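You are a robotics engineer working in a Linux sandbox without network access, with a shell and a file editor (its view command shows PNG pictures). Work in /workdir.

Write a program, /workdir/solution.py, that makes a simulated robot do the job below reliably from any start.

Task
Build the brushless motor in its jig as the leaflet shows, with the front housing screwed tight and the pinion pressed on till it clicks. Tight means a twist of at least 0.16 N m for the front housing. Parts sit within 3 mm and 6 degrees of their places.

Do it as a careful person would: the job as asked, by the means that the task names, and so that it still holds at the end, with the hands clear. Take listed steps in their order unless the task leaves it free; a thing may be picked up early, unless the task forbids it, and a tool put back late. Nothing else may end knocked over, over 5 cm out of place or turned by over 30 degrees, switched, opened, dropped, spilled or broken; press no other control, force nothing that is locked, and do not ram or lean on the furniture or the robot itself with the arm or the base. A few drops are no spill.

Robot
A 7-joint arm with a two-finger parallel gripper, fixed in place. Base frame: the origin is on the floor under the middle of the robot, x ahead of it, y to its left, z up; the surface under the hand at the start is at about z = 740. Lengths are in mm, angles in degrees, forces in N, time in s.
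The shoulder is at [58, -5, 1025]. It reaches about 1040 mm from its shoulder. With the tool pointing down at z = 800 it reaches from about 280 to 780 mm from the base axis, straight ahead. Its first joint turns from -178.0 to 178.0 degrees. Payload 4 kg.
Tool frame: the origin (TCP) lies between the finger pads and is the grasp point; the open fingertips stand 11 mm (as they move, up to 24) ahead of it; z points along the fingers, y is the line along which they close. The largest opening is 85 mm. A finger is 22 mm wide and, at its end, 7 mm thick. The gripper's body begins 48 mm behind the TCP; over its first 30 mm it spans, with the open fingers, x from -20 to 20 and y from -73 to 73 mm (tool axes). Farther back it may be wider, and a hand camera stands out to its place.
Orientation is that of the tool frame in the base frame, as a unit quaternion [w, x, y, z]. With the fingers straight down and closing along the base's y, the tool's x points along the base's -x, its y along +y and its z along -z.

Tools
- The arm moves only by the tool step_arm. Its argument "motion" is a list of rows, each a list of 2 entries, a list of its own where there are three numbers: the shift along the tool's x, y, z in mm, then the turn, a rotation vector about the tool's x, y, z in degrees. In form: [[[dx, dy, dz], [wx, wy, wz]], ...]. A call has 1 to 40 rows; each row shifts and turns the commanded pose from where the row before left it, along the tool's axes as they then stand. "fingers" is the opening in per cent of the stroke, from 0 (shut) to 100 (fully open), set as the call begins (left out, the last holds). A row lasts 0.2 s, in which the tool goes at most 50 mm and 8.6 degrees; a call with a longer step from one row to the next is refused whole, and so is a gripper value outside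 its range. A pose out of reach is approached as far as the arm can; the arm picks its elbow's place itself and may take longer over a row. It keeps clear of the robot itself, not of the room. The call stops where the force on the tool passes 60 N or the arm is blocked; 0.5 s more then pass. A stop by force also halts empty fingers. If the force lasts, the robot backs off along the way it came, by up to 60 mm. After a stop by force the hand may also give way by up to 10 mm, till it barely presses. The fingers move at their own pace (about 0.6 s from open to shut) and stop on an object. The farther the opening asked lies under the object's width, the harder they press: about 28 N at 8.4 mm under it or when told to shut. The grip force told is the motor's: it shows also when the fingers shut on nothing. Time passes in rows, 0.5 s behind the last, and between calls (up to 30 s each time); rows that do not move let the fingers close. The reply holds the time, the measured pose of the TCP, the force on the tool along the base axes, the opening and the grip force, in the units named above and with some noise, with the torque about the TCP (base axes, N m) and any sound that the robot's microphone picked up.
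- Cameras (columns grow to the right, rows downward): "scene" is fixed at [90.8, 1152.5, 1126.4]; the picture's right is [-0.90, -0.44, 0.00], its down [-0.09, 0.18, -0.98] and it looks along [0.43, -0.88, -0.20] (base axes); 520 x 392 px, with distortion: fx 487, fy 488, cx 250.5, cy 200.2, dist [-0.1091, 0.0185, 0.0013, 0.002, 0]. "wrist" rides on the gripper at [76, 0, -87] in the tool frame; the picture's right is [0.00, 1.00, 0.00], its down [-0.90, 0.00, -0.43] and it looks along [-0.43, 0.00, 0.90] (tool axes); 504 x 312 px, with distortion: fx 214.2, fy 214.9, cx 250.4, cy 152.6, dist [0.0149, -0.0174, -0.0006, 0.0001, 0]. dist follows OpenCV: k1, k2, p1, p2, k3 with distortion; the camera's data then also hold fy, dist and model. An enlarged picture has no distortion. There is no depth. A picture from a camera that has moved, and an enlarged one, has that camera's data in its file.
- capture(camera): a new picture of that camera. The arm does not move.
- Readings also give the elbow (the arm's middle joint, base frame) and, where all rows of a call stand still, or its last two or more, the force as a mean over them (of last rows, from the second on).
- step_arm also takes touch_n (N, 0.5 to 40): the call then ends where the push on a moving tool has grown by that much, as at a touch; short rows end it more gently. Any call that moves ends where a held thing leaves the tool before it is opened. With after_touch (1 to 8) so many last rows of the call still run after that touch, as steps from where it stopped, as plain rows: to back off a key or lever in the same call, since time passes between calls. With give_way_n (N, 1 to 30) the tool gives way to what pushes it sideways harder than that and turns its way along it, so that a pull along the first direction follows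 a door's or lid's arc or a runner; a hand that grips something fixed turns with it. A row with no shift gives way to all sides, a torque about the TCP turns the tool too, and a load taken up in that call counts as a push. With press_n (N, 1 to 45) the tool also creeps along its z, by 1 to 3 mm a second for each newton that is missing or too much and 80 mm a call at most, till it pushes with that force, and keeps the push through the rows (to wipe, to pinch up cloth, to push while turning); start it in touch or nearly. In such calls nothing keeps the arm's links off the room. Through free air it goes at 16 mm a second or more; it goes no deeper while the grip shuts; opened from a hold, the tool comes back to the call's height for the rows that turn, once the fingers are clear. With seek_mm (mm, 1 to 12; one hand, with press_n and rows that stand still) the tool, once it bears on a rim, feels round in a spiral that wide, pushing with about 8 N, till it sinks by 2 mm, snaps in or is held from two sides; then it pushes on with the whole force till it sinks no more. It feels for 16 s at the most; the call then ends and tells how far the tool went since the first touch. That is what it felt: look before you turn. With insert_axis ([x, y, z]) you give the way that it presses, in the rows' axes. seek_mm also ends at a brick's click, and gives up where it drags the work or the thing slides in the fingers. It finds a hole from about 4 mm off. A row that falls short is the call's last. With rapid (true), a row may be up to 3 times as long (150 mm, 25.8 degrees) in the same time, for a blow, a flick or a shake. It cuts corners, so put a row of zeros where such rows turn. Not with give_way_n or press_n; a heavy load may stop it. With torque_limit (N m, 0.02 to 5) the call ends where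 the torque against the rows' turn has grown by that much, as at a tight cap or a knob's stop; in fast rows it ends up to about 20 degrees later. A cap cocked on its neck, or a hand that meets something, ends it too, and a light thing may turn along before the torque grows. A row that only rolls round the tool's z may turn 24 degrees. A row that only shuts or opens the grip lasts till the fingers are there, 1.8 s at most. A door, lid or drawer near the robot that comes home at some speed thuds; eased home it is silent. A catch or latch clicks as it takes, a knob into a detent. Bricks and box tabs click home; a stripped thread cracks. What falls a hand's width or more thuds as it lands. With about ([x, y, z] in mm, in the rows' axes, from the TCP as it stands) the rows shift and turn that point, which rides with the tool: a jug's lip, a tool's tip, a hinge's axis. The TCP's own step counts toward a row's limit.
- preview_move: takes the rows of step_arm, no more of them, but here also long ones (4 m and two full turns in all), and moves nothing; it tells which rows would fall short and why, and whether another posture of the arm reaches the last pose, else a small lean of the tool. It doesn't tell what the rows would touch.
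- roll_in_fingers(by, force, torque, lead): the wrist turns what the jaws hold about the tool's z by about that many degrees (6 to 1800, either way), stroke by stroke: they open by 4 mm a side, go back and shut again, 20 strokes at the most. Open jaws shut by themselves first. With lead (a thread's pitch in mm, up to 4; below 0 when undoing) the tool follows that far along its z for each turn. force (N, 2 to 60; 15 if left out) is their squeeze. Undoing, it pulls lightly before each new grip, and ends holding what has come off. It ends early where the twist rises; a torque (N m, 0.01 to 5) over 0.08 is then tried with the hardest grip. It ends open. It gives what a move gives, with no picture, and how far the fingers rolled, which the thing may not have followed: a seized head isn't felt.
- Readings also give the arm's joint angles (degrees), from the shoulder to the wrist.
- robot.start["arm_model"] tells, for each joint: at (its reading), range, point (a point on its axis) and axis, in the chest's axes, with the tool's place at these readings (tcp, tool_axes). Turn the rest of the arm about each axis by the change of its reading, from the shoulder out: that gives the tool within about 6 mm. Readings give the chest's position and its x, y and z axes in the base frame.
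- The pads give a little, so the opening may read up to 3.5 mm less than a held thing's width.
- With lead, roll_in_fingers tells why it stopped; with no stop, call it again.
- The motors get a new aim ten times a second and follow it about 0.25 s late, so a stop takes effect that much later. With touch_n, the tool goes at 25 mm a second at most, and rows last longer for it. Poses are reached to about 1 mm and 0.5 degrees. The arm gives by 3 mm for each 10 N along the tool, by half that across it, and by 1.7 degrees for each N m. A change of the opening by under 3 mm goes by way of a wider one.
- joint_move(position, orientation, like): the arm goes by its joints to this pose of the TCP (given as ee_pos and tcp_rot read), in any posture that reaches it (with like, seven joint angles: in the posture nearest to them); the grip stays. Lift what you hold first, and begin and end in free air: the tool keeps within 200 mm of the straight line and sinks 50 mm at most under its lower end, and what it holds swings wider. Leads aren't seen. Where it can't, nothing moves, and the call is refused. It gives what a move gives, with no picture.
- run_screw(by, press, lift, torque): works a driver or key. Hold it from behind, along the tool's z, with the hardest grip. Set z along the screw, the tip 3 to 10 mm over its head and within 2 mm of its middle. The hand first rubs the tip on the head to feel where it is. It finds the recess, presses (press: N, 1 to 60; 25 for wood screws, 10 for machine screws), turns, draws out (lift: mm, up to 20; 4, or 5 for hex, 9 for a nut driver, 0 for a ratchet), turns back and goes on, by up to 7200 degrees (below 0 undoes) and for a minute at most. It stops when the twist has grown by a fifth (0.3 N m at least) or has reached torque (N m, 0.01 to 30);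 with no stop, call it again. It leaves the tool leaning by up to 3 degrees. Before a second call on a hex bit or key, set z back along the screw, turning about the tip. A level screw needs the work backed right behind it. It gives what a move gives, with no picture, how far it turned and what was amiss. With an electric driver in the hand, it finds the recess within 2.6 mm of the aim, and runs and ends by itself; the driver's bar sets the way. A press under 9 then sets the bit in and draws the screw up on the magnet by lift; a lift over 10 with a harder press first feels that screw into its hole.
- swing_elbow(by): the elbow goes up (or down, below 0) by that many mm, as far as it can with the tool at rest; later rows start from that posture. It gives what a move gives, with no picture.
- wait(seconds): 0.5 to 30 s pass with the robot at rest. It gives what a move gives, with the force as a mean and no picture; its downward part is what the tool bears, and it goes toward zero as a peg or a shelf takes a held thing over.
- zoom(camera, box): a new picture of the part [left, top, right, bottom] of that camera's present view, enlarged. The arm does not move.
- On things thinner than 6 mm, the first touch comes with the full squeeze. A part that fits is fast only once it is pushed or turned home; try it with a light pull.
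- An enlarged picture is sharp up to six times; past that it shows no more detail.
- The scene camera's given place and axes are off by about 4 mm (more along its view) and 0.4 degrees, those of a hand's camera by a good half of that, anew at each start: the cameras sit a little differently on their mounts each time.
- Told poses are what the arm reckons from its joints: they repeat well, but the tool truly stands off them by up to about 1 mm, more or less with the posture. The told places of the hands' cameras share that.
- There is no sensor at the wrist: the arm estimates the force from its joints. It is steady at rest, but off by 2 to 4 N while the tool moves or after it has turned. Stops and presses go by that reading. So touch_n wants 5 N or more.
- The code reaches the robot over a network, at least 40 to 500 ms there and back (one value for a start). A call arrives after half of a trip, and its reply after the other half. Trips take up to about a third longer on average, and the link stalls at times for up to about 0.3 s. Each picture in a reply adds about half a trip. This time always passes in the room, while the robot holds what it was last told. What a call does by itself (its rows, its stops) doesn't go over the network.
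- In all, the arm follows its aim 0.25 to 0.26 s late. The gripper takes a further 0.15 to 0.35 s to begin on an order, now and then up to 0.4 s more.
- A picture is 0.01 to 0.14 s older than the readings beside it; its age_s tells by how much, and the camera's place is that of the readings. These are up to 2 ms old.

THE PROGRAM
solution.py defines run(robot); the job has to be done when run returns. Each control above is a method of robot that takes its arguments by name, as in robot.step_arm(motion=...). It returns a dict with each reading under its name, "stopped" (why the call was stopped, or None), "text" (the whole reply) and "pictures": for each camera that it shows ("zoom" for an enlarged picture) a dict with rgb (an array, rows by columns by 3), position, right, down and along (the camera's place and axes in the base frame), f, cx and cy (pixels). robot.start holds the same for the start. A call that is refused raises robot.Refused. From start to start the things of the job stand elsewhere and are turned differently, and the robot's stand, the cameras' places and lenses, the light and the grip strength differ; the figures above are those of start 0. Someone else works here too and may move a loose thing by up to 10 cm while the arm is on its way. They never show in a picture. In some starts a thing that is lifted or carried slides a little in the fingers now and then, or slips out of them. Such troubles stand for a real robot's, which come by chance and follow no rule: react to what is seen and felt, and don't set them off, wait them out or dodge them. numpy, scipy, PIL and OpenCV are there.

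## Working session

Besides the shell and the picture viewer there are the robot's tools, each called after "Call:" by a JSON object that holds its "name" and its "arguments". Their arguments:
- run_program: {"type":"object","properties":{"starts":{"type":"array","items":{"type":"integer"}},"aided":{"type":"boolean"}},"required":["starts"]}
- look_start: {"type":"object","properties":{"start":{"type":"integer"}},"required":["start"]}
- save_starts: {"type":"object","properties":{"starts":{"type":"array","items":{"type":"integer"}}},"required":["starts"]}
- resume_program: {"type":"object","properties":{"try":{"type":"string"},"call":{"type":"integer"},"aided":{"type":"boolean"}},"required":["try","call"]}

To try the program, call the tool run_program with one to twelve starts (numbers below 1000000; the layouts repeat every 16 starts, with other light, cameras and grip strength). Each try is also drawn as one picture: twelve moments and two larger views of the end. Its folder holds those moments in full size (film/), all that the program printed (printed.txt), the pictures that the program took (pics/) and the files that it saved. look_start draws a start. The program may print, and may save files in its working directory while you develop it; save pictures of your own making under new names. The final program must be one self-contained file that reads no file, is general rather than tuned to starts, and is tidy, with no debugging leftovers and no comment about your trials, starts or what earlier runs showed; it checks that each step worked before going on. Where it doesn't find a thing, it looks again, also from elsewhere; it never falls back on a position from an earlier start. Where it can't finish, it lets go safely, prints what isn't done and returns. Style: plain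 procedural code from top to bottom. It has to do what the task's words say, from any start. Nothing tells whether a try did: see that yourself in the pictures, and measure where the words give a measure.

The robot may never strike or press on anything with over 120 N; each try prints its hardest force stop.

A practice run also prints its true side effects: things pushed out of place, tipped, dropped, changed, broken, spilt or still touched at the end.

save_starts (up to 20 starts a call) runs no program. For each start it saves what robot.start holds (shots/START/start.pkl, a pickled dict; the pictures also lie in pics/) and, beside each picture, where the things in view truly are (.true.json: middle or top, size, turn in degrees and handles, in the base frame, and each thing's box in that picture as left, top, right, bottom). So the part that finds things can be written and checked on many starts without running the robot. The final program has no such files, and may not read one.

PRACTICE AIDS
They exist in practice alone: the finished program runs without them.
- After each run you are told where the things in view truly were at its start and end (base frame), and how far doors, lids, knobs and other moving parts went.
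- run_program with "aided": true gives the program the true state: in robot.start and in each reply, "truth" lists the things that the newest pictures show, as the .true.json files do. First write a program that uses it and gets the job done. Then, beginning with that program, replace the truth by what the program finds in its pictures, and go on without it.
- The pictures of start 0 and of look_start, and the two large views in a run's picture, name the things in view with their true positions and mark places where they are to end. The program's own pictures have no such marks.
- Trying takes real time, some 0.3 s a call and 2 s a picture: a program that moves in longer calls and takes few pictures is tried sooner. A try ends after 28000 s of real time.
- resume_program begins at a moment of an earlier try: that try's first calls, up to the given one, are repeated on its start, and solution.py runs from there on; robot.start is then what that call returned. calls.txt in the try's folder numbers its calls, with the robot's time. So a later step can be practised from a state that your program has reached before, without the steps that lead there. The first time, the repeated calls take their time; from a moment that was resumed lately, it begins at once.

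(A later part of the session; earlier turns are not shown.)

```bash
cd /workdir && sed -n 1310,1762p solution.py
```

```text
        if angle(part.R[:, 2], axis) < 2.5:
            part = fit(moved(part, 0, turn_onto(part.R[:, 2], axis)), views, built(), (2, 2, 2, 0.01, 0.01), (1, 0.7))
    part.p = part.p + max(0, TABLE - 0.5 - underside(part)) * UP
    return part


def look_at_build(name, level):
    """Measures the build anew, and the part that should be at a level in it; None if that isn't there."""
    part = body(name, S.things["jig"].p + level * UP)
    landmark = S.things["front housing" if "front housing" in S.done else "jig"]
    views = look_twice(np.concatenate([surface(part), surface(landmark)]), 6)
    others = [thing for thing in built() if thing is not landmark]
    seen = fit(landmark, views, others + [part], (2, 2, 0.05, 0.01, 0.01))
    if seen.score > GOOD_FIT:
        shift_build(seen.p - landmark.p)
        part.p = S.things["jig"].p + level * UP
    steps = np.arange(-2, 2.1, 1.0)
    shifts = grid(([1, 0, 0], steps), ([0, 1, 0], steps), (UP, np.arange(-2, 14.0)))
    spread = (1, 1, 2, 2, 2)
    part = likeliest([fit(part, views, built(), spread), recognise([part], views, built(), shifts, spread)])
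    if part.score < GOOD_FIT:
        return None
    S.things[name] = part
    return part


def inspect_on_jig(name, place):
    """Looks for a part in its seat, and then in any pose on the jig; None if it isn't there."""
    seated = look_at_build(name, STEPS[name].seat)
    if seated and seated.score > SURE_FIT:
        return seated
    askew = inspect(name, place, np.arange(15, top_of_build() - TABLE, 18), 27)
    return likeliest([seated, askew if askew and askew.score > FAIR_FIT else None])


def places_to_look(name):
    """Where a part was last, then what looks like it round there and all over the table, and at last the jig."""
    jig, last = S.things["jig"], S.things.get(name)
    if last:
        yield middle(last)
    out, home = bearing((last or jig).p - S.shoulder), bearing(jig.p - S.shoulder)
    rounds = [[(out + 4, 570)], [(out - 10, 570), (out + 18, 570)],
              [(home + a, 600) for a in range(-56, 65, 15)], [(home + a, 400) for a in range(66, -67, -22)]]
    for stations in rounds:
        views = [survey_from(np.clip(azimuth, -110, 110), radius) for azimuth, radius in stations]
        yield from (middle(part) for part in candidates(name, views, 0.15 if len(views) > 2 else 0.38)[:3])
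    yield jig.p


def locate(name):
    """Finds a part and notes its pose; a doubtful match counts only if there is no better one anywhere."""
    part = None
    for place in places_to_look(name):
        off = flat_distance(place, S.things["jig"].p)
        if part is None or flat_distance(place, middle(part)) > 16:
            seen = inspect_on_jig(name, place) if off < 45 else inspect(name, place, (0, 18) if off < 90 else (0,))
            part = likeliest([part, seen])
        if part and part.score > FAIR_FIT:
            break
    if part is None:
        raise Stuck(f"the {name} is nowhere to be seen")
    S.things[name] = part
    return part


def find_again(part, view, others, spread):
    """Fits a part that should be about where it is expected; searches a little if it isn't."""
    seen = fit(part, [view], others, spread)
    if seen.score < SURE_FIT:
        steps = np.arange(-7, 8.0)
        shifts = grid(([1, 0, 0], steps), ([0, 1, 0], steps))
        seen = likeliest([seen, recognise([part], [view], others, shifts, spread)])
    return seen


# ---------------------------------------------------------------- handling

def open_and_leave(opening):
    """Lets go and draws the fingers back till they are clear of what they held."""
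    part = from_tool(S.held, S.p, S.R)
    S.things[part.name], S.held = part, None
    set_fingers(opening)
    back = max(0, tip_reach(S.width) - ((surface(part) - S.p) @ S.R[:, 2]).min())
    move(S.aim_p - min(back + 12, 60) * S.aim_R[:, 2], step=8)


def pick(part, grip):
    """Grips a part and lifts it clear."""
    name, along = part.name, grip.R[:, 2]
    offset = grip.p - middle(part)
    S.failed.append(grip)
    back = np.clip(tip_reach(grip.width) - ((surface(part) - grip.p) @ along).min() + 14, 25, 60)
    if abs(S.width - grip.opening) > 2:
        set_fingers(grip.opening)
    travel(grip.p - back * along, grip.R)
    for stage in ("above", "around"):
        part = find_again(part, picture_of(surface(part), 8), built(), (3, 3, 0.1, 0.1, 0.1))
        if part.score < GOOD_FIT:
            move(grip.p - back * along, step=8)
            raise Again(f"the {name} is no longer where it was")
        S.things[name], goal = part, middle(part) + offset
        if stage == "around":
            settle(at_height(goal, max(goal[2], S.p[2])))
            break
        settle(goal - back * along)
        if not move(goal, step=3, touch_n=7):
            short = (goal - S.p) @ along
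            move(S.p - (1.2 if short < 2 else back) * along, step=4)
            if short >= 2:
                raise Again(f"the fingers met something beside the {name}")
    set_fingers(0)
    if not -4 < S.width - grip.width < 2:
        set_fingers(grip.opening)
        move(S.aim_p - back * along, step=8)
        raise Again(f"the fingers didn't close on the {name}")
    S.held, S.held_width = gripped(part, S.p, S.R), S.width
    start, in_jig = S.aim_p, flat_distance(part.p, S.things["jig"].p) < 12
    rise = top_of_build() + 8 - part.p[2] if in_jig else 0
    lifted = move(start + max(22, rise) * UP, step=2 if in_jig else 4, touch_n=8)
    check_hold()
    if not lifted and S.p[2] < start[2] + 12:
        move(start, step=2)
        open_and_leave(grip.opening)
        raise Again(f"the {name} is held fast")
    S.failed.pop()


def see_hold(view):
    """Checks how the part lies in the fingers, and follows it if it has slid; False if it can't be made out."""
    part = from_tool(S.held, S.p, S.R)
    ray, side = unit(middle(part) - view.eye), S.R[:, 1]
    across = np.cross(side, ray)
    seen = fit(part, [view], (), (2, 1, 0.05, 0.4, 0.4), axes=np.array([across, side, ray]).T)
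    swings = (0,) if angle(S.R[:, 2], -UP) < 20 else (0, -4, 4, -9, 9, -16, 16, -25, 25)
    pads = S.p + (tip_reach(S.width) - 9) * S.R[:, 2] - middle(part)
    poses = [moved(part, pads - turn(side, a) @ pads - drop * UP, turn(side, a))
             for drop in range(1, 22, 4) for a in swings]
    shifts = grid((UP, np.arange(-2, 2.1, 0.8)), (side, [-0.7, 0, 0.7]))
    slid = recognise(poses, [view], (), shifts, (0.5, 0.5, 2, 1, 1))
    unmoved = abs((middle(seen) - middle(part)) @ across) < 0.8
    if slid.score > seen.score + (0.08 if unmoved else -0.03):
        seen, unmoved = slid, False
    if seen.score < GOOD_FIT - 0.1 * unmoved:
        return False
    S.held = to_tool(seen, S.p, S.R)
    return True


def set_down():
    """Stands the held part on a bare place, as upright as the hand allows and where it can be gripped well."""
    name = S.held.name
    tilt, lift = tilt_when_set_down(S.held, S.width)
    points, options = obstacles(name), [(np.inf, None, None)]
    for spot in free_spots(name, S.p):
        cost, p, R = best_placing(S.held, S.width, spot + lift * UP, 50, points, TABLE - 2, tilt)
        if cost < np.inf and tilt >= 90:
            grip = plan_grasp(from_tool(S.held, p, R))
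            cost += max(0, grip.cost - 60) / 2 if grip else 500
        if cost < np.inf:
            options.append((cost, p, R))
        if cost < 25 or len(options) > 12:
            break
    cost, p, R = min(options, key=lambda option: option[0])
    if cost == np.inf:
        raise Stuck(f"there is no room to put the {name} down")
    travel(p + 45 * UP, R)
    move(p + 20 * UP, step=8, touch_n=8)
    move(p - 4 * UP, step=1.5, touch_n=6)
    check_hold()
    move(S.p + 0.8 * UP)
    open_and_leave(min(85, S.width + 12))


def over_target(target, level):
    """The tool pose that holds the part upright with its underside at a level over the target."""
    R = turn_onto(S.aim_R @ S.held.R[:, 2], UP) @ S.aim_R
    return at_height(target, S.things["jig"].p[2] + level) - R @ S.held.p, R


def held_level():
    """The height of the held part's underside above the foot of the jig."""
    return (S.p + S.R @ S.held.p)[2] - S.things["jig"].p[2]


def lower_to(level):
    """Lowers the held part till it is at a level or bears on something."""
    move(S.aim_p + (level - held_level()) * UP, step=2, touch_n=7)
    check_hold()
    return held_level() < level + 3


def feel_for_hole():
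    """Feels round with the held part, pressing lightly, till it sinks in."""
    down = S.R.T @ -UP
    note(S.robot.step_arm(motion=[STILL] * 2, press_n=9, seek_mm=4, insert_axis=down.tolist()))
    check_hold()


def aim_over_jig():
    """Holds the part over the build and sees both in one picture; gives where to put it, or None if the hold is bad."""
    name = S.held.name
    job, jig = STEPS[name], S.things["jig"]
    cost, p, R = placing_in_jig(S.held, S.width)
    if cost == np.inf or not goes_straight_in(S.held, 8):
        return None
    beside = 45 * heading(bearing(R @ (S.held.p - S.lens.eye))) * (angle(R[:, 2], -UP) < 25)
    travel(within_reach(p + beside + (top_of_build() + 14 - (p + R @ S.held.p)[2]) * UP, R), R)
    landmark = S.things[job.landmark]
    view = picture_of(np.concatenate([surface(from_tool(S.held, S.p, S.R)), surface(landmark)]), 5)
    if not see_hold(view):
        return None
    others = [part for part in built() if part is not landmark] + [from_tool(S.held, S.p, S.R)]
    seen = find_again(landmark, view, others, (2, 2, 0.05, 0.01, 0.01))
    if seen.score < GOOD_FIT:
        raise Again("the jig isn't where it was")
    aim = jig.p
    if name == "cooling fan":
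        aim = S.things["rotor"].p + S.things["rotor"].R[:, 2] * SHAPES["rotor"].height
    return aim + seen.p - landmark.p


def insert():
    """Lowers the held part into the jig and lets go; False, and it is still held, if it won't go in."""
    job, foot = STEPS[S.held.name], S.things["jig"].p[2]
    for _ in range(3):
        target = aim_over_jig()
        if target is None:
            break
        move(*over_target(target, max(held_level(), top_of_build() + 14 - foot)), step=8)
        settle(*over_target(target, top_of_build() + 6 - foot))
        if held_level() > job.catches[0] + 8 and lower_to(job.catches[0] + 3):
            settle(*over_target(target, job.catches[0] + 3))
        for catch in job.catches:
            if not lower_to(max(job.release, catch - 7)):
                feel_for_hole()
        for _ in range(3):
            if held_level() < job.release + 1 or lower_to(job.release):
                break
        if held_level() < job.catches[0] - 4:
            if S.reply["stopped"]:
                move(S.p + 0.8 * UP)
            open_and_leave(min(85, S.width + 12))
            return True
        move(S.p + (top_of_build() + 14 - foot - held_level()) * UP, step=4)
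        check_hold()
    return False


# ---------------------------------------------------------------- the steps in the jig

def height_over_seat(part):
    """How far a part stands above its seat; infinite if it is askew or beside it."""
    jig = S.things["jig"]
    if part is None or flat_distance(middle(part), jig.p) > 2.5 or angle(part.R[:, 2], UP) > 5:
        return np.inf
    return part.p[2] - jig.p[2] - STEPS[part.name].seat


def upright_pose(p, width, name):
    """Fingers straight down at p, rolled so that the hand is clear and the wrist has room."""
    points, now = obstacles(name), S.reply["joint angles"][6]
    return max((tool_pose(p, roll) for roll in sorted(range(-120, 121, 30), key=lambda roll: abs(roll - now))),
               key=lambda R: min(10, round(clearance(p, R, width, points, TABLE))))


def press_on(part, top, force, rows):
    """Presses on the top of a part with the shut fingers while they go through the rows (base axes)."""
    p = top + tip_reach(0) * UP
    set_fingers(0)
    travel(p + 16 * UP, upright_pose(p, 0, part.name))
    settle(p + 3 * UP)
    note(S.robot.step_arm(motion=[[(row @ S.R).tolist(), [0, 0, 0]] for row in rows], press_n=force))
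    move(at_height(S.p, p[2] + 20), step=6)


def push_home(part, force):
    """Presses a part that stands in the jig straight down."""
    press_on(part, part.p + part.R[:, 2] * part.shape.height, force, np.zeros((12, 3)))


def drag(part):
    """Draws a part that can't be gripped into the open."""
    own, shift = surface(part), way_out(part)
    top = own[own[:, 2] > own[:, 2].max() - 1.5].mean(0)
    press_on(part, top, 5, [0 * shift] * 6 + [shift / 15] * 15)
    S.things[part.name] = moved(part, shift)


def reach_round(housing, roll):
    """Brings the open fingers down round the housing where it stands on the build."""
    job = STEPS[housing.name]
    p = at_height(housing.p, housing.p[2] + job.low + tip_reach(job.width))
    set_fingers(job.width + 14)
    travel(p + 45 * UP, tool_pose(p, roll))
    seen = find_again(housing, picture_of(surface(housing), 6), built(), (2, 2, 0.1, 0.1, 0.1))
    p = at_height(middle(seen), p[2])
    if seen.score < GOOD_FIT or not move(p + 5 * UP, step=4, touch_n=7):
        raise Again("the front housing isn't where it was")
    settle(p)


def screw(housing, degrees):
    """Turns the housing on its thread, till the twist rises; below 0 undoes it."""
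    reach_round(housing, 0)
    for _ in range(4 if degrees > 0 else 1):
        note(S.robot.roll_in_fingers(by=degrees, lead=np.sign(degrees) * PITCH, torque=TIGHT, force=20))
        if S.reply["stopped"]:
            print(f"turning the front housing with up to {TIGHT} N m: {S.reply['stopped']}")
            break
    set_fingers(STEPS[housing.name].width + 14)
    move(S.p + 45 * UP, step=8)


def twist_check(housing):
    """Twists the housing on with the hardest grip; True once it stands still while the fingers slide round it."""
    def look():
        return fit(housing, [picture_of(surface(housing), 5)], built(), (1, 1, 0.5, 0.1, 0.1))

    reach_round(housing, 45)
    after = look()
    for _ in range(5):
        set_fingers(0)
        note(S.robot.step_arm(motion=[[[0, 0, 0], [0, 0, 2]]] * 10, torque_limit=0.6))
        set_fingers(STEPS[housing.name].width + 14)
        before, after = after, look()
        turned = (bearing(before.R[:, 0]) - bearing(after.R[:, 0]) + 20) % 60 - 20
        tight = turned < 3 and min(before.score, after.score) > GOOD_FIT
        if tight:
            break
    move(S.p + 45 * UP, step=8)
    return tight


def screw_tight(housing):
    """Screws the housing down till it is seen to be home and tight; False if its thread doesn't take."""
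    for _ in range(3):
        screw(housing, 1200)
        housing = look_at_build(housing.name, STEPS[housing.name].seat)
        if housing is None:
            raise Again("the front housing isn't where it was")
        if height_over_seat(housing) < IN_PLACE and twist_check(housing):
            return True
    if height_over_seat(housing) < IN_PLACE:
        raise Stuck("the front housing doesn't get tight")
    screw(housing, -720)
    return False


def press_till_click(pinion):
    """Presses the pinion on, harder each time, till it has clicked; False if it doesn't go down."""
    if "snap" not in S.sounds:
        for force in (15, 25, 40):
            push_home(pinion, force)
            if "snap" in S.sounds:
                break
        pinion = look_at_build(pinion.name, STEPS[pinion.name].seat)
    if abs(height_over_seat(pinion)) >= IN_PLACE:
        return False
    if "snap" not in S.sounds:
        raise Stuck("the pinion is down but hasn't clicked")
    print("the pinion has clicked")
    return True


def finish(part):
    """Does what a part needs once it is in the jig; True when it is home."""
    if part.name == "front housing":
        return height_over_seat(part) < 7.5 and screw_tight(part)
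    if part.name == "pinion":
        return height_over_seat(part) < 12 and press_till_click(part)
    return abs(height_over_seat(part)) < IN_PLACE


def recover():
    """After a mishap: takes the hand straight up and makes sure of the jig."""
    move(within_reach(at_height(S.p, max(S.p[2], TABLE + 200)), S.R), step=10)
    check_hold()
    if not check_jig() and S.held is not None:
        S.misses += 1
        if S.misses > 2:
            raise Stuck("the build can't be made out")


def take(part):
    """Picks a part up; where there is no grip on it, eases it into the jig or draws it into the open."""
    grip = plan_grasp(part)
    if grip is not None:
        pick(part, grip)
    elif flat_distance(middle(part), S.things["jig"].p) < 8:
        push_home(part, 8)
    else:
        drag(part)
        raise Again(f"there was no room to grip the {part.name}")


def install(name):
    """Works on one part till it is seen to be home, from wherever it is found."""
    job, part, troubled = STEPS[name], None, False
    S.sounds, S.failed, S.misses = "", [], 0
    for _ in range(20):
        try:
            if troubled:
                recover()
            troubled = False
            if S.held is None:
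                part = part or locate(name)
                if finish(part):
                    return
                take(S.things[name])
            if S.held is None or S.held.name == name and insert():
                part = look_at_build(name, job.release + 1 if name == "front housing" else job.seat)
            else:
                set_down()
                part = None
        except Again as trouble:
            print(f"{trouble}; looking again")
            part, troubled = None, True
    raise Stuck(f"the {name} doesn't go into its place")


def clear_hand():
    """Puts down whatever is still held and takes the hand up and away."""
    try:
        if S.held is not None:
            set_down()
    except (Again, Stuck) as trouble:
        print(trouble)
    if S.held is not None:
        move(at_height(S.p, TABLE), step=3, touch_n=6)
        open_and_leave(min(85, S.width + 12))
    p = at_height(S.p, max(S.p[2], TABLE + 260))
    move(within_reach(p, S.R), step=15)


def run(robot):
    start = robot.start
    S.robot, S.sounds, S.held, S.leaflet, S.mount = robot, "", None, None, np.zeros(6)
    S.things, S.done, S.boards, S.holders = {}, [], [], []
    S.shoulder = np.array(start["chest position"], float) + [60, 0, 0]
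    note(start)
    first = make_view(start["pictures"]["wrist"], S.p, S.R, S.width)
    S.lens = SimpleNamespace(eye=(first.eye - S.p) @ S.R, axes=S.R.T @ first.axes, f=first.f, centre=first.centre,
                             size=first.size)
    try:
        survey()
        measure_jig()
        for name in STEPS:
            install(name)
            S.done.append(name)
            print(f"the {name} is in place")
    except (Again, Stuck, robot.Refused) as trouble:
        print(f"{trouble}. Not done: {', '.join(name for name in STEPS if name not in S.done)}")
    clear_hand()
```

```bash
cd /workdir && cp solution.py /tmp/solution_final_032.py && md5sum solution.py
```

```text
9c73b7a4f5f9d47fc2d222d9d9bea365  solution.py
```

Call:
{"name": "run_program", "arguments": {"starts": [400,401,402,403,404,405,406,407,408,410,412,413]}}

```text
start 400: the program ran to its end; ended at 632 s after 350 calls; force stops 0; side effects: none; picture: runs/032_start400/film.png
truly, at the start (base frame, mm): sensor disc middle [802.0, 23.0, 748.0], turned 167.0 degrees; stator middle [608.0, 102.0, 762.0], turned 4.0 degrees; rotor middle [545.0, 179.0, 777.0], turned 105.0 degrees; cooling fan middle [626.0, -149.0, 761.0], turned -100.0 degrees; heat sink middle [610.0, 384.0, 761.0], turned 49.0 degrees; front housing middle [711.0, -104.0, 776.0], turned -96.0 degrees; brass pinion middle [699.0, -171.0, 756.0], turned -74.0 degrees; motor jig middle [695.0, 120.0, 765.0], turned -90.0 degrees; rotor board middle [682.0, -119.0, 751.0], turned -100.0 degrees
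truly, at the end (base frame, mm): heat sink middle [695.0, 121.0, 790.0], turned 24.0 degrees; front housing middle [695.0, 120.0, 812.0], turned -75.0 degrees; brass pinion middle [695.0, 120.0, 852.0], turned -48.0 degrees; motor jig middle [695.0, 120.0, 765.0], turned -90.0 degrees; rotor board middle [682.0, -119.0, 751.0], turned -100.0 degrees; stator board middle [695.0, 330.0, 744.0], turned -90.0 degrees; motor leaflet middle [953.0, 146.0, 873.0], turned -85.0 degrees
the sensor disc is in place
the stator is in place
the rotor is in place
the cooling fan is in place
turning the front housing with up to 0.22 N m: the twist at the wrist rose to the torque asked for
the front housing is in place
the heat sink is in place
the pinion has clicked
the pinion is in place

start 401: the program ran to its end; ended at 711 s after 397 calls; force stops 0; side effects: none; picture: runs/032_start401/film.png
truly, at the start (base frame, mm): sensor disc middle [580.0, 360.0, 756.0], turned 16.0 degrees; stator middle [453.0, 334.0, 762.0], turned -130.0 degrees; rotor middle [499.0, 197.0, 777.0], turned -117.0 degrees; cooling fan middle [523.0, -55.0, 761.0], turned -90.0 degrees; heat sink middle [665.0, 396.0, 761.0], turned 78.0 degrees; front housing middle [606.0, 6.0, 776.0], turned -4.0 degrees; brass pinion middle [608.0, -63.0, 756.0], turned -90.0 degrees
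truly, at the end (base frame, mm): heat sink middle [595.0, 170.0, 790.0], turned 58.0 degrees; front housing middle [595.0, 170.0, 812.0], turned 13.0 degrees; brass pinion middle [595.0, 171.0, 852.0], turned -65.0 degrees; motor jig middle [595.0, 170.0, 765.0], turned -90.0 degrees; rotor board middle [573.0, -15.0, 751.0], turned -90.0 degrees; stator board middle [595.0, 380.0, 744.0], turned -90.0 degrees; motor leaflet middle [847.0, 153.0, 873.0], turned -95.0 degrees
the sensor disc is in place
the stator is in place
the rotor is in place
the cooling fan is in place
turning the front housing with up to 0.22 N m: the twist at the wrist rose to the torque asked for
the front housing is in place
the heat sink slipped out of the fingers; looking again
the heat sink is in place
the pinion has clicked
the pinion is in place

start 402: the program ran to its end; ended at 850 s after 498 calls; force stops 0; side effects: none; picture: runs/032_start402/film.png
truly, at the start (base frame, mm): sensor disc middle [748.0, 184.0, 748.0], turned -156.0 degrees; stator middle [707.0, 536.0, 762.0], turned 18.0 degrees; rotor middle [504.0, -23.0, 777.0], turned -143.0 degrees; cooling fan middle [595.0, -80.0, 761.0], turned -90.0 degrees; heat sink middle [634.0, 421.0, 761.0], turned -131.0 degrees; front housing middle [682.0, 40.0, 776.0], turned 165.0 degrees; brass pinion middle [677.0, -58.0, 756.0], turned 41.0 degrees; stator board middle [645.0, 380.0, 744.0], turned -90.0 degrees; motor jig middle [645.0, 170.0, 765.0], turned -90.0 degrees
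truly, at the end (base frame, mm): heat sink middle [645.0, 170.0, 790.0], turned -152.0 degrees; front housing middle [645.0, 170.0, 812.0], turned 177.0 degrees; brass pinion middle [645.0, 170.0, 852.0], turned 62.0 degrees; motor jig middle [645.0, 170.0, 765.0], turned -90.0 degrees; rotor board middle [645.0, -40.0, 751.0], turned -90.0 degrees; stator board middle [645.0, 380.0, 744.0], turned -90.0 degrees; motor leaflet middle [915.0, 142.0, 873.0], turned -88.0 degrees
the sensor disc is in place
the stator slipped out of the fingers; looking again
the stator is in place
the rotor slipped out of the fingers; looking again
the rotor slipped out of the fingers; looking again
the rotor is in place
the cooling fan is in place
turning the front housing with up to 0.22 N m: the twist at the wrist rose to the torque asked for
the front housing is in place
the heat sink is in place
the pinion has clicked
the pinion is in place

start 403: the program ran to its end; ended at 754 s after 429 calls; force stops 0; side effects: none; picture: runs/032_start403/film.png
truly, at the start (base frame, mm): sensor disc middle [633.0, 367.0, 756.0], turned -112.0 degrees; stator middle [431.0, 241.0, 762.0], turned 73.0 degrees; rotor middle [444.0, -139.0, 750.0], turned 99.0 degrees; cooling fan middle [552.0, -217.0, 761.0], turned -79.0 degrees; heat sink middle [554.0, 237.0, 761.0], turned -73.0 degrees; front housing middle [628.0, -126.0, 776.0], turned -79.0 degrees; brass pinion middle [618.0, -187.0, 756.0], turned 161.0 degrees; motor jig middle [595.0, 70.0, 765.0], turned -90.0 degrees; rotor board middle [593.0, -168.0, 751.0], turned -79.0 degrees
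truly, at the end (base frame, mm): heat sink middle [595.0, 70.0, 790.0], turned -92.0 degrees; front housing middle [595.0, 70.0, 812.0], turned -59.0 degrees; brass pinion middle [595.0, 70.0, 852.0], turned -173.0 degrees; motor jig middle [595.0, 70.0, 765.0], turned -90.0 degrees; rotor board middle [593.0, -168.0, 751.0], turned -79.0 degrees; stator board middle [595.0, 280.0, 744.0], turned -90.0 degrees; motor leaflet middle [850.0, 72.0, 873.0], turned -88.0 degrees
the sensor disc is in place
the stator slipped out of the fingers; looking again
the stator is in place
the rotor is in place
the cooling fan is in place
turning the front housing with up to 0.22 N m: the twist at the wrist rose to the torque asked for
the front housing is in place
the heat sink is in place
the pinion has clicked
the pinion is in place

start 404: the program ran to its end; ended at 626 s after 349 calls; force stops 0; side effects: none; picture: runs/032_start404/film.png
truly, at the start (base frame, mm): sensor disc middle [699.0, 244.0, 748.0], turned 40.0 degrees; stator middle [686.0, 464.0, 770.0], turned -103.0 degrees; rotor middle [452.0, 360.0, 777.0], turned 95.0 degrees; cooling fan middle [547.0, -53.0, 761.0], turned -87.0 degrees; heat sink middle [347.0, 376.0, 753.0], turned 59.0 degrees; front housing middle [637.0, 43.0, 776.0], turned -105.0 degrees; brass pinion middle [632.0, -56.0, 756.0], turned -87.0 degrees; rotor board middle [594.0, -10.0, 751.0], turned -87.0 degrees; motor jig middle [595.0, 220.0, 765.0], turned -90.0 degrees
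truly, at the end (base frame, mm): heat sink middle [595.0, 220.0, 790.0], turned 31.0 degrees; front housing middle [595.0, 220.0, 812.0], turned -87.0 degrees; brass pinion middle [595.0, 220.0, 852.0], turned -59.0 degrees; motor jig middle [595.0, 220.0, 765.0], turned -90.0 degrees; rotor board middle [594.0, -10.0, 751.0], turned -87.0 degrees; stator board middle [612.0, 437.0, 744.0], turned -88.0 degrees; motor leaflet middle [858.0, 237.0, 873.0], turned -89.0 degrees
the sensor disc is no longer where it was; looking again
the sensor disc is in place
the stator is in place
the rotor is in place
the cooling fan is in place
turning the front housing with up to 0.22 N m: the twist at the wrist rose to the torque asked for
the front housing is in place
the heat sink is in place
the pinion has clicked
the pinion is in place

start 405: the program ran to its end; ended at 577 s after 366 calls; force stops 0; side effects: none; picture: runs/032_start405/film.png
truly, at the start (base frame, mm): sensor disc middle [704.0, 175.0, 756.0], turned 4.0 degrees; stator middle [622.0, 168.0, 770.0], turned 49.0 degrees; rotor middle [665.0, -398.0, 777.0], turned 32.0 degrees; cooling fan middle [545.0, -330.0, 761.0], turned -90.0 degrees; heat sink middle [716.0, -14.0, 753.0], turned 174.0 degrees; front housing middle [637.0, -255.0, 776.0], turned -90.0 degrees; brass pinion middle [639.0, -319.0, 756.0], turned -151.0 degrees
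truly, at the end (base frame, mm): heat sink middle [595.0, -80.0, 790.0], turned 166.0 degrees; front housing middle [595.0, -80.0, 812.0], turned -75.0 degrees; brass pinion middle [595.0, -80.0, 852.0], turned -131.0 degrees; motor jig middle [595.0, -80.0, 765.0], turned -90.0 degrees; rotor board middle [595.0, -290.0, 751.0], turned -90.0 degrees; stator board middle [627.0, 129.0, 744.0], turned -87.0 degrees; motor leaflet middle [863.0, -84.0, 873.0], turned -90.0 degrees
the sensor disc is in place
the stator is in place
the rotor is in place
the cooling fan is in place
turning the front housing with up to 0.22 N m: the twist at the wrist rose to the torque asked for
the front housing is in place
the heat sink is in place
the pinion has clicked
the pinion is in place

start 406: the program ran to its end; ended at 544 s after 345 calls; force stops 0; side effects: none; picture: runs/032_start406/film.png
truly, at the start (base frame, mm): sensor disc middle [695.0, 254.0, 753.0], turned 177.0 degrees; stator middle [512.0, 303.0, 770.0], turned 57.0 degrees; rotor middle [703.0, -20.0, 777.0], turned 101.0 degrees; cooling fan middle [533.0, -123.0, 761.0], turned -82.0 degrees; heat sink middle [444.0, 447.0, 753.0], turned 51.0 degrees; front housing middle [613.0, -36.0, 776.0], turned -82.0 degrees; brass pinion middle [615.0, -86.0, 756.0], turned 81.0 degrees; stator board middle [595.0, 330.0, 744.0], turned -90.0 degrees; motor jig middle [595.0, 120.0, 765.0], turned -90.0 degrees
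truly, at the end (base frame, mm): heat sink middle [595.0, 120.0, 790.0], turned 19.0 degrees; front housing middle [595.0, 120.0, 812.0], turned -65.0 degrees; brass pinion middle [595.0, 120.0, 852.0], turned 102.0 degrees; motor jig middle [595.0, 120.0, 765.0], turned -90.0 degrees; rotor board middle [577.0, -76.0, 751.0], turned -82.0 degrees; stator board middle [595.0, 330.0, 744.0], turned -90.0 degrees; motor leaflet middle [848.0, 205.0, 873.0], turned -88.0 degrees
the sensor disc is in place
the stator is in place
the rotor is in place
the cooling fan is in place
turning the front housing with up to 0.22 N m: the twist at the wrist rose to the torque asked for
the front housing is in place
the heat sink is in place
the pinion has clicked
the pinion is in place

start 407: the program ran to its end; ended at 565 s after 334 calls; force stops 0; side effects: none; picture: runs/032_start407/film.png
truly, at the start (base frame, mm): sensor disc middle [440.0, 309.0, 748.0], turned 70.0 degrees; stator middle [426.0, 217.0, 762.0], turned -1.0 degrees; rotor middle [493.0, -239.0, 785.0], turned 44.0 degrees; cooling fan middle [524.0, -189.0, 761.0], turned -89.0 degrees; heat sink middle [698.0, 8.0, 753.0], turned 86.0 degrees; front housing middle [635.0, -86.0, 776.0], turned -177.0 degrees; brass pinion middle [609.0, -196.0, 756.0], turned -89.0 degrees; motor jig middle [595.0, 70.0, 765.0], turned -90.0 degrees; stator board middle [627.0, 275.0, 744.0], turned -83.0 degrees
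truly, at the end (base frame, mm): heat sink middle [596.0, 70.0, 790.0], turned 93.0 degrees; front housing middle [595.0, 70.0, 812.0], turned -161.0 degrees; brass pinion middle [595.0, 71.0, 852.0], turned -62.0 degrees; motor jig middle [595.0, 70.0, 765.0], turned -90.0 degrees; rotor board middle [574.0, -149.0, 751.0], turned -89.0 degrees; stator board middle [627.0, 275.0, 744.0], turned -83.0 degrees; motor leaflet middle [859.0, 7.0, 873.0], turned -91.0 degrees
the sensor disc is in place
the stator is in place
the rotor is in place
the cooling fan is in place
turning the front housing with up to 0.22 N m: the twist at the wrist rose to the torque asked for
the front housing is in place
the heat sink is in place
the pinion has clicked
the pinion is in place

start 408: the program ran to its end; ended at 647 s after 324 calls; force stops 0; side effects: none; picture: runs/032_start408/film.png
truly, at the start (base frame, mm): sensor disc middle [546.0, 222.0, 748.0], turned -117.0 degrees; stator middle [467.0, 89.0, 762.0], turned 70.0 degrees; rotor middle [774.0, 191.0, 777.0], turned 179.0 degrees; cooling fan middle [601.0, -154.0, 761.0], turned -71.0 degrees; heat sink middle [464.0, 336.0, 753.0], turned -91.0 degrees; front housing middle [664.0, -53.0, 776.0], turned -71.0 degrees; brass pinion middle [684.0, -133.0, 756.0], turned -71.0 degrees; motor jig middle [645.0, 120.0, 765.0], turned -90.0 degrees
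truly, at the end (base frame, mm): heat sink middle [645.0, 120.0, 790.0], turned -118.0 degrees; front housing middle [645.0, 120.0, 812.0], turned -53.0 degrees; brass pinion middle [645.0, 120.0, 852.0], turned -47.0 degrees; motor jig middle [645.0, 120.0, 765.0], turned -90.0 degrees; rotor board middle [636.0, -100.0, 751.0], turned -71.0 degrees; stator board middle [653.0, 322.0, 744.0], turned -84.0 degrees; motor leaflet middle [915.0, 188.0, 873.0], turned -89.0 degrees
the sensor disc is in place
the stator is in place
the rotor is in place
the cooling fan is in place
turning the front housing with up to 0.22 N m: the twist at the wrist rose to the torque asked for
the front housing is in place
the heat sink is in place
the pinion has clicked
the pinion is in place

start 410: the program ran to its end; ended at 757 s after 394 calls; force stops 0; side effects: none; picture: runs/032_start410/film.png
truly, at the start (base frame, mm): sensor disc middle [704.0, 350.0, 753.0], turned -13.0 degrees; stator middle [491.0, 471.0, 762.0], turned 87.0 degrees; rotor middle [730.0, -93.0, 777.0], turned -1.0 degrees; cooling fan middle [543.0, -126.0, 761.0], turned -87.0 degrees; heat sink middle [415.0, 203.0, 753.0], turned -169.0 degrees; front housing middle [632.0, 51.0, 763.0], turned 176.0 degrees; brass pinion middle [628.0, -130.0, 756.0], turned -87.0 degrees; rotor board middle [591.0, -84.0, 751.0], turned -87.0 degrees
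truly, at the end (base frame, mm): heat sink middle [595.0, 171.0, 790.0], turned 179.0 degrees; front housing middle [595.0, 170.0, 812.0], turned -73.0 degrees; brass pinion middle [595.0, 170.0, 852.0], turned -57.0 degrees; motor jig middle [595.0, 170.0, 765.0], turned -90.0 degrees; rotor board middle [591.0, -84.0, 751.0], turned -87.0 degrees; stator board middle [599.0, 361.0, 744.0], turned -80.0 degrees; motor leaflet middle [851.0, 180.0, 873.0], turned -93.0 degrees
the sensor disc is in place
the stator is in place
the rotor is in place
the cooling fan is in place
turning the front housing with up to 0.22 N m: the twist at the wrist rose to the torque asked for
the front housing is in place
the heat sink is in place
the pinion has clicked
the pinion is in place

start 412: the program ran to its end; ended at 655 s after 414 calls; force stops 0; side effects: none; picture: runs/032_start412/film.png
truly, at the start (base frame, mm): sensor disc middle [549.0, 367.0, 756.0], turned 97.0 degrees; stator middle [697.0, 143.0, 762.0], turned 179.0 degrees; rotor middle [589.0, -178.0, 777.0], turned -131.0 degrees; cooling fan middle [516.0, -56.0, 761.0], turned -99.0 degrees; heat sink middle [706.0, 476.0, 759.0], turned 43.0 degrees; front housing middle [614.0, -26.0, 776.0], turned -24.0 degrees; brass pinion middle [599.0, -77.0, 756.0], turned -99.0 degrees; motor jig middle [595.0, 170.0, 765.0], turned -90.0 degrees; stator board middle [621.0, 396.0, 744.0], turned -82.0 degrees
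truly, at the end (base frame, mm): heat sink middle [595.0, 170.0, 790.0], turned -15.0 degrees; front housing middle [595.0, 170.0, 812.0], turned 1.0 degrees; brass pinion middle [595.0, 170.0, 852.0], turned -73.0 degrees; motor jig middle [595.0, 170.0, 765.0], turned -90.0 degrees; rotor board middle [572.0, -24.0, 751.0], turned -99.0 degrees; stator board middle [621.0, 396.0, 744.0], turned -82.0 degrees; motor leaflet middle [856.0, 171.0, 873.0], turned -91.0 degrees
the sensor disc is in place
the stator slipped out of the fingers; looking again
the stator is in place
the rotor is in place
the cooling fan is in place
turning the front housing with up to 0.22 N m: the twist at the wrist rose to the torque asked for
the front housing is in place
the heat sink is in place
the pinion has clicked
the pinion is in place

start 413: the program ran to its end; ended at 1032 s after 636 calls; force stops 0; side effects: none; picture: runs/032_start413/film.png
truly, at the start (base frame, mm): sensor disc middle [505.0, -562.0, 748.0], turned -70.0 degrees; stator middle [408.0, -256.0, 762.0], turned 117.0 degrees; rotor middle [153.0, -527.0, 777.0], turned -100.0 degrees; cooling fan middle [203.0, -650.0, 761.0], turned -131.0 degrees; heat sink middle [638.0, -403.0, 761.0], turned -175.0 degrees; front housing middle [332.0, -618.0, 776.0], turned -6.0 degrees; brass pinion middle [234.0, -715.0, 756.0], turned -90.0 degrees; stator board middle [586.0, -330.0, 744.0], turned -134.0 degrees; motor jig middle [435.0, -477.0, 765.0], turned -135.0 degrees
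truly, at the end (base frame, mm): heat sink middle [435.0, -477.0, 790.0], turned 167.0 degrees; front housing middle [435.0, -477.0, 812.0], turned 1.0 degrees; brass pinion middle [435.0, -478.0, 852.0], turned -65.0 degrees; motor jig middle [435.0, -477.0, 765.0], turned -135.0 degrees; stator board middle [586.0, -330.0, 744.0], turned -134.0 degrees; rotor board middle [267.0, -653.0, 751.0], turned -131.0 degrees; motor leaflet middle [611.0, -675.0, 873.0], turned -135.0 degrees
the sensor disc is in place
the stator is in place
the rotor slipped out of the fingers; looking again
the rotor is in place
the cooling fan is in place
the front housing slipped out of the fingers; looking again
the front housing slipped out of the fingers; looking again
turning the front housing with up to 0.22 N m: the twist at the wrist rose to the torque asked for
the front housing is in place
the heat sink is in place
the pinion has clicked
the pinion is in place
```

View /workdir/runs/032_start413/film.png

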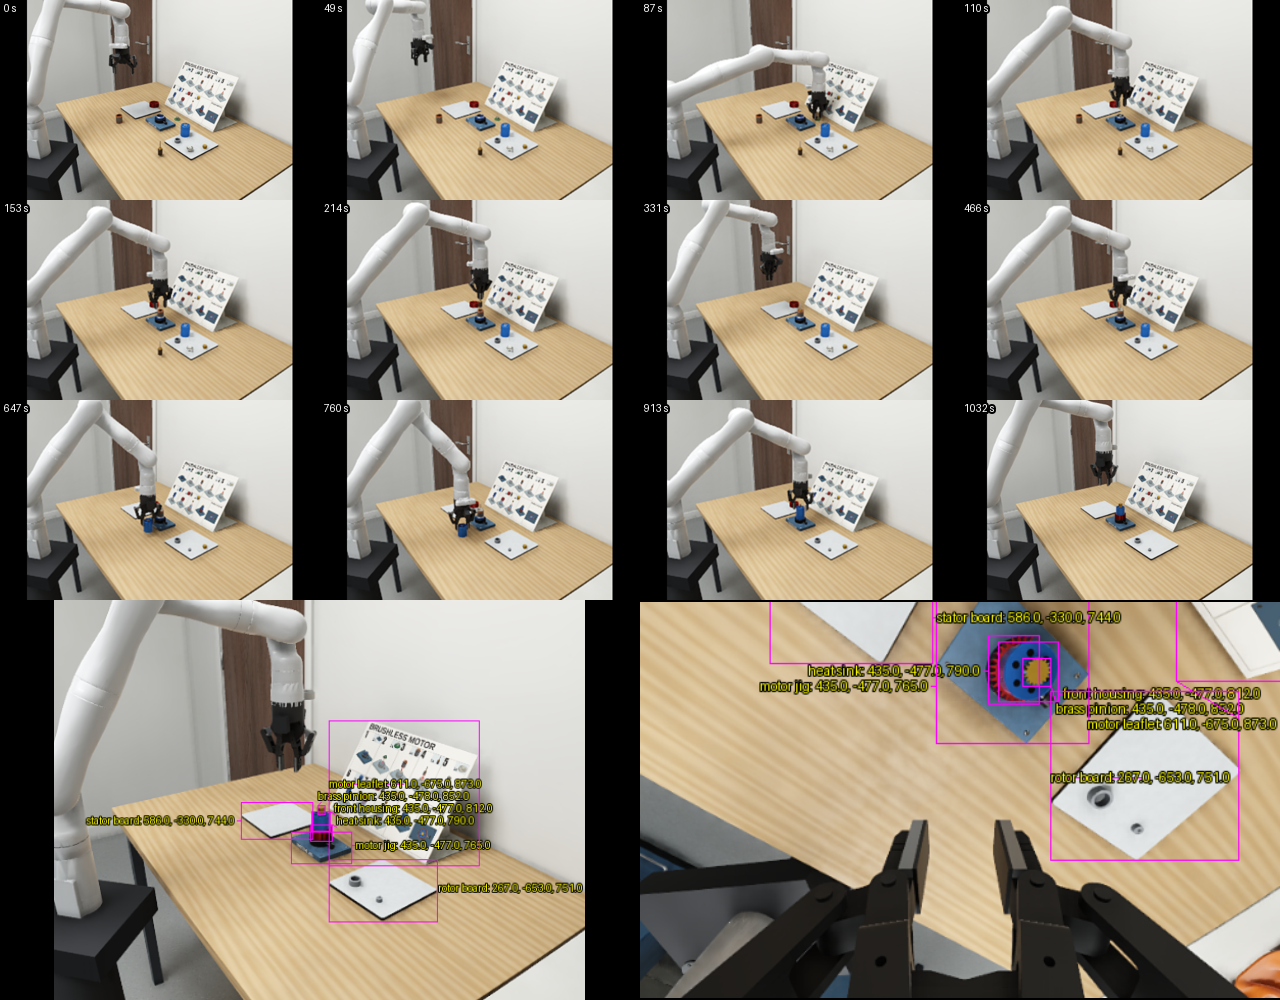

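```bash
cd /workdir && ls runs/032_start413 runs/032_start413/film && cat /tmp/k1.py | head -50; sed -n 1,30p runs/032_start413/calls.txt | cut -c1-220
```

```text
runs/032_start413:
calls.txt
film
film.png
pics
printed.txt
solution.py

runs/032_start413/film:
00_0s.png
01_49s.png
02_87s.png
03_110s.png
04_153s.png
05_214s.png
06_331s.png
07_466s.png
08_647s.png
09_760s.png
10_913s.png
11_1032s.png
import re,glob,sys,numpy as np
for d in sorted(sum([glob.glob(a) for a in sys.argv[1:]],[])):
    out=[];last=None;plan=''
    for l in open(d+'/dev.txt'):
        m=re.search(r'plan_grasp <([a-z ]+) .*tilt ([\d.]+).* s 0.[1-9].*<grip w (\d+) slant (\d+)',l)
        if m: plan='%s(t%.0f w%s s%s)'%(m[1].split()[-1][:3],float(m[2]),m[3],m[4]) if float(m[2])>1 else m[1].split()[-1][:3]
        m=re.search(r' (pick|see_hold) .*held <([a-z ]+) (\[.*?\]) tilt ([\d.]+).*world.*err(\[.*?\])',l)
        if m:
            p=np.array(eval(m[3]))
            if m[1]=='pick': last=p; out.append(plan)
            else: 
                dd=np.linalg.norm(p-last); last=p
                if dd>1.8: out.append('~%.0f'%dd)
        if 'pick RAISED' in l and 'slipped' in l: out.append(plan+' SLIP@pick')
        if re.search('(aim_over_jig|set_down) RAISED.*slipped',l): out.append('SLIP')
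        if 'DROP' in l: out.append('v')
    print(d[5:],' '.join(out))
1 3.0 s joint_move
2 3.1 s zoom
3 5.2 s joint_move
4 6.4 s joint_move
5 6.4 s zoom
6 8.0 s joint_move
7 10.1 s joint_move
8 11.4 s joint_move
9 11.4 s zoom
10 12.8 s joint_move
11 14.0 s joint_move
12 15.2 s joint_move
13 16.4 s joint_move
14 16.5 s zoom
15 18.3 s joint_move
16 19.4 s joint_move
17 19.4 s zoom
18 20.6 s joint_move
19 21.8 s joint_move
20 21.9 s zoom
21 23.2 s joint_move
22 24.3 s joint_move
23 24.4 s zoom
24 25.5 s joint_move
25 26.8 s joint_move
26 26.8 s zoom
27 28.7 s joint_move
28 29.8 s joint_move
29 29.8 s zoom
30 31.0 s joint_move
```

```bash
cd /workdir && rm -f pics/a.png && OMP_NUM_THREADS=1 python3 - <<'E'
import glob
from PIL import Image, ImageDraw
ds=sorted(glob.glob('runs/032_*'))
W,H=320,250
M=Image.new('RGB',(4*W,3*H))
for k,d in enumerate(ds):
    f=sorted(glob.glob(d+'/pics/*zoom*.png'))[-1]
    im=Image.open(f).convert('RGB'); im.thumbnail((W,H))
    ImageDraw.Draw(im).text((4,4),d[-3:],fill=(255,255,0))
    M.paste(im,((k%4)*W,(k//4)*H))
M.save('pics/a.png')
E
```

```text
(no output)
```

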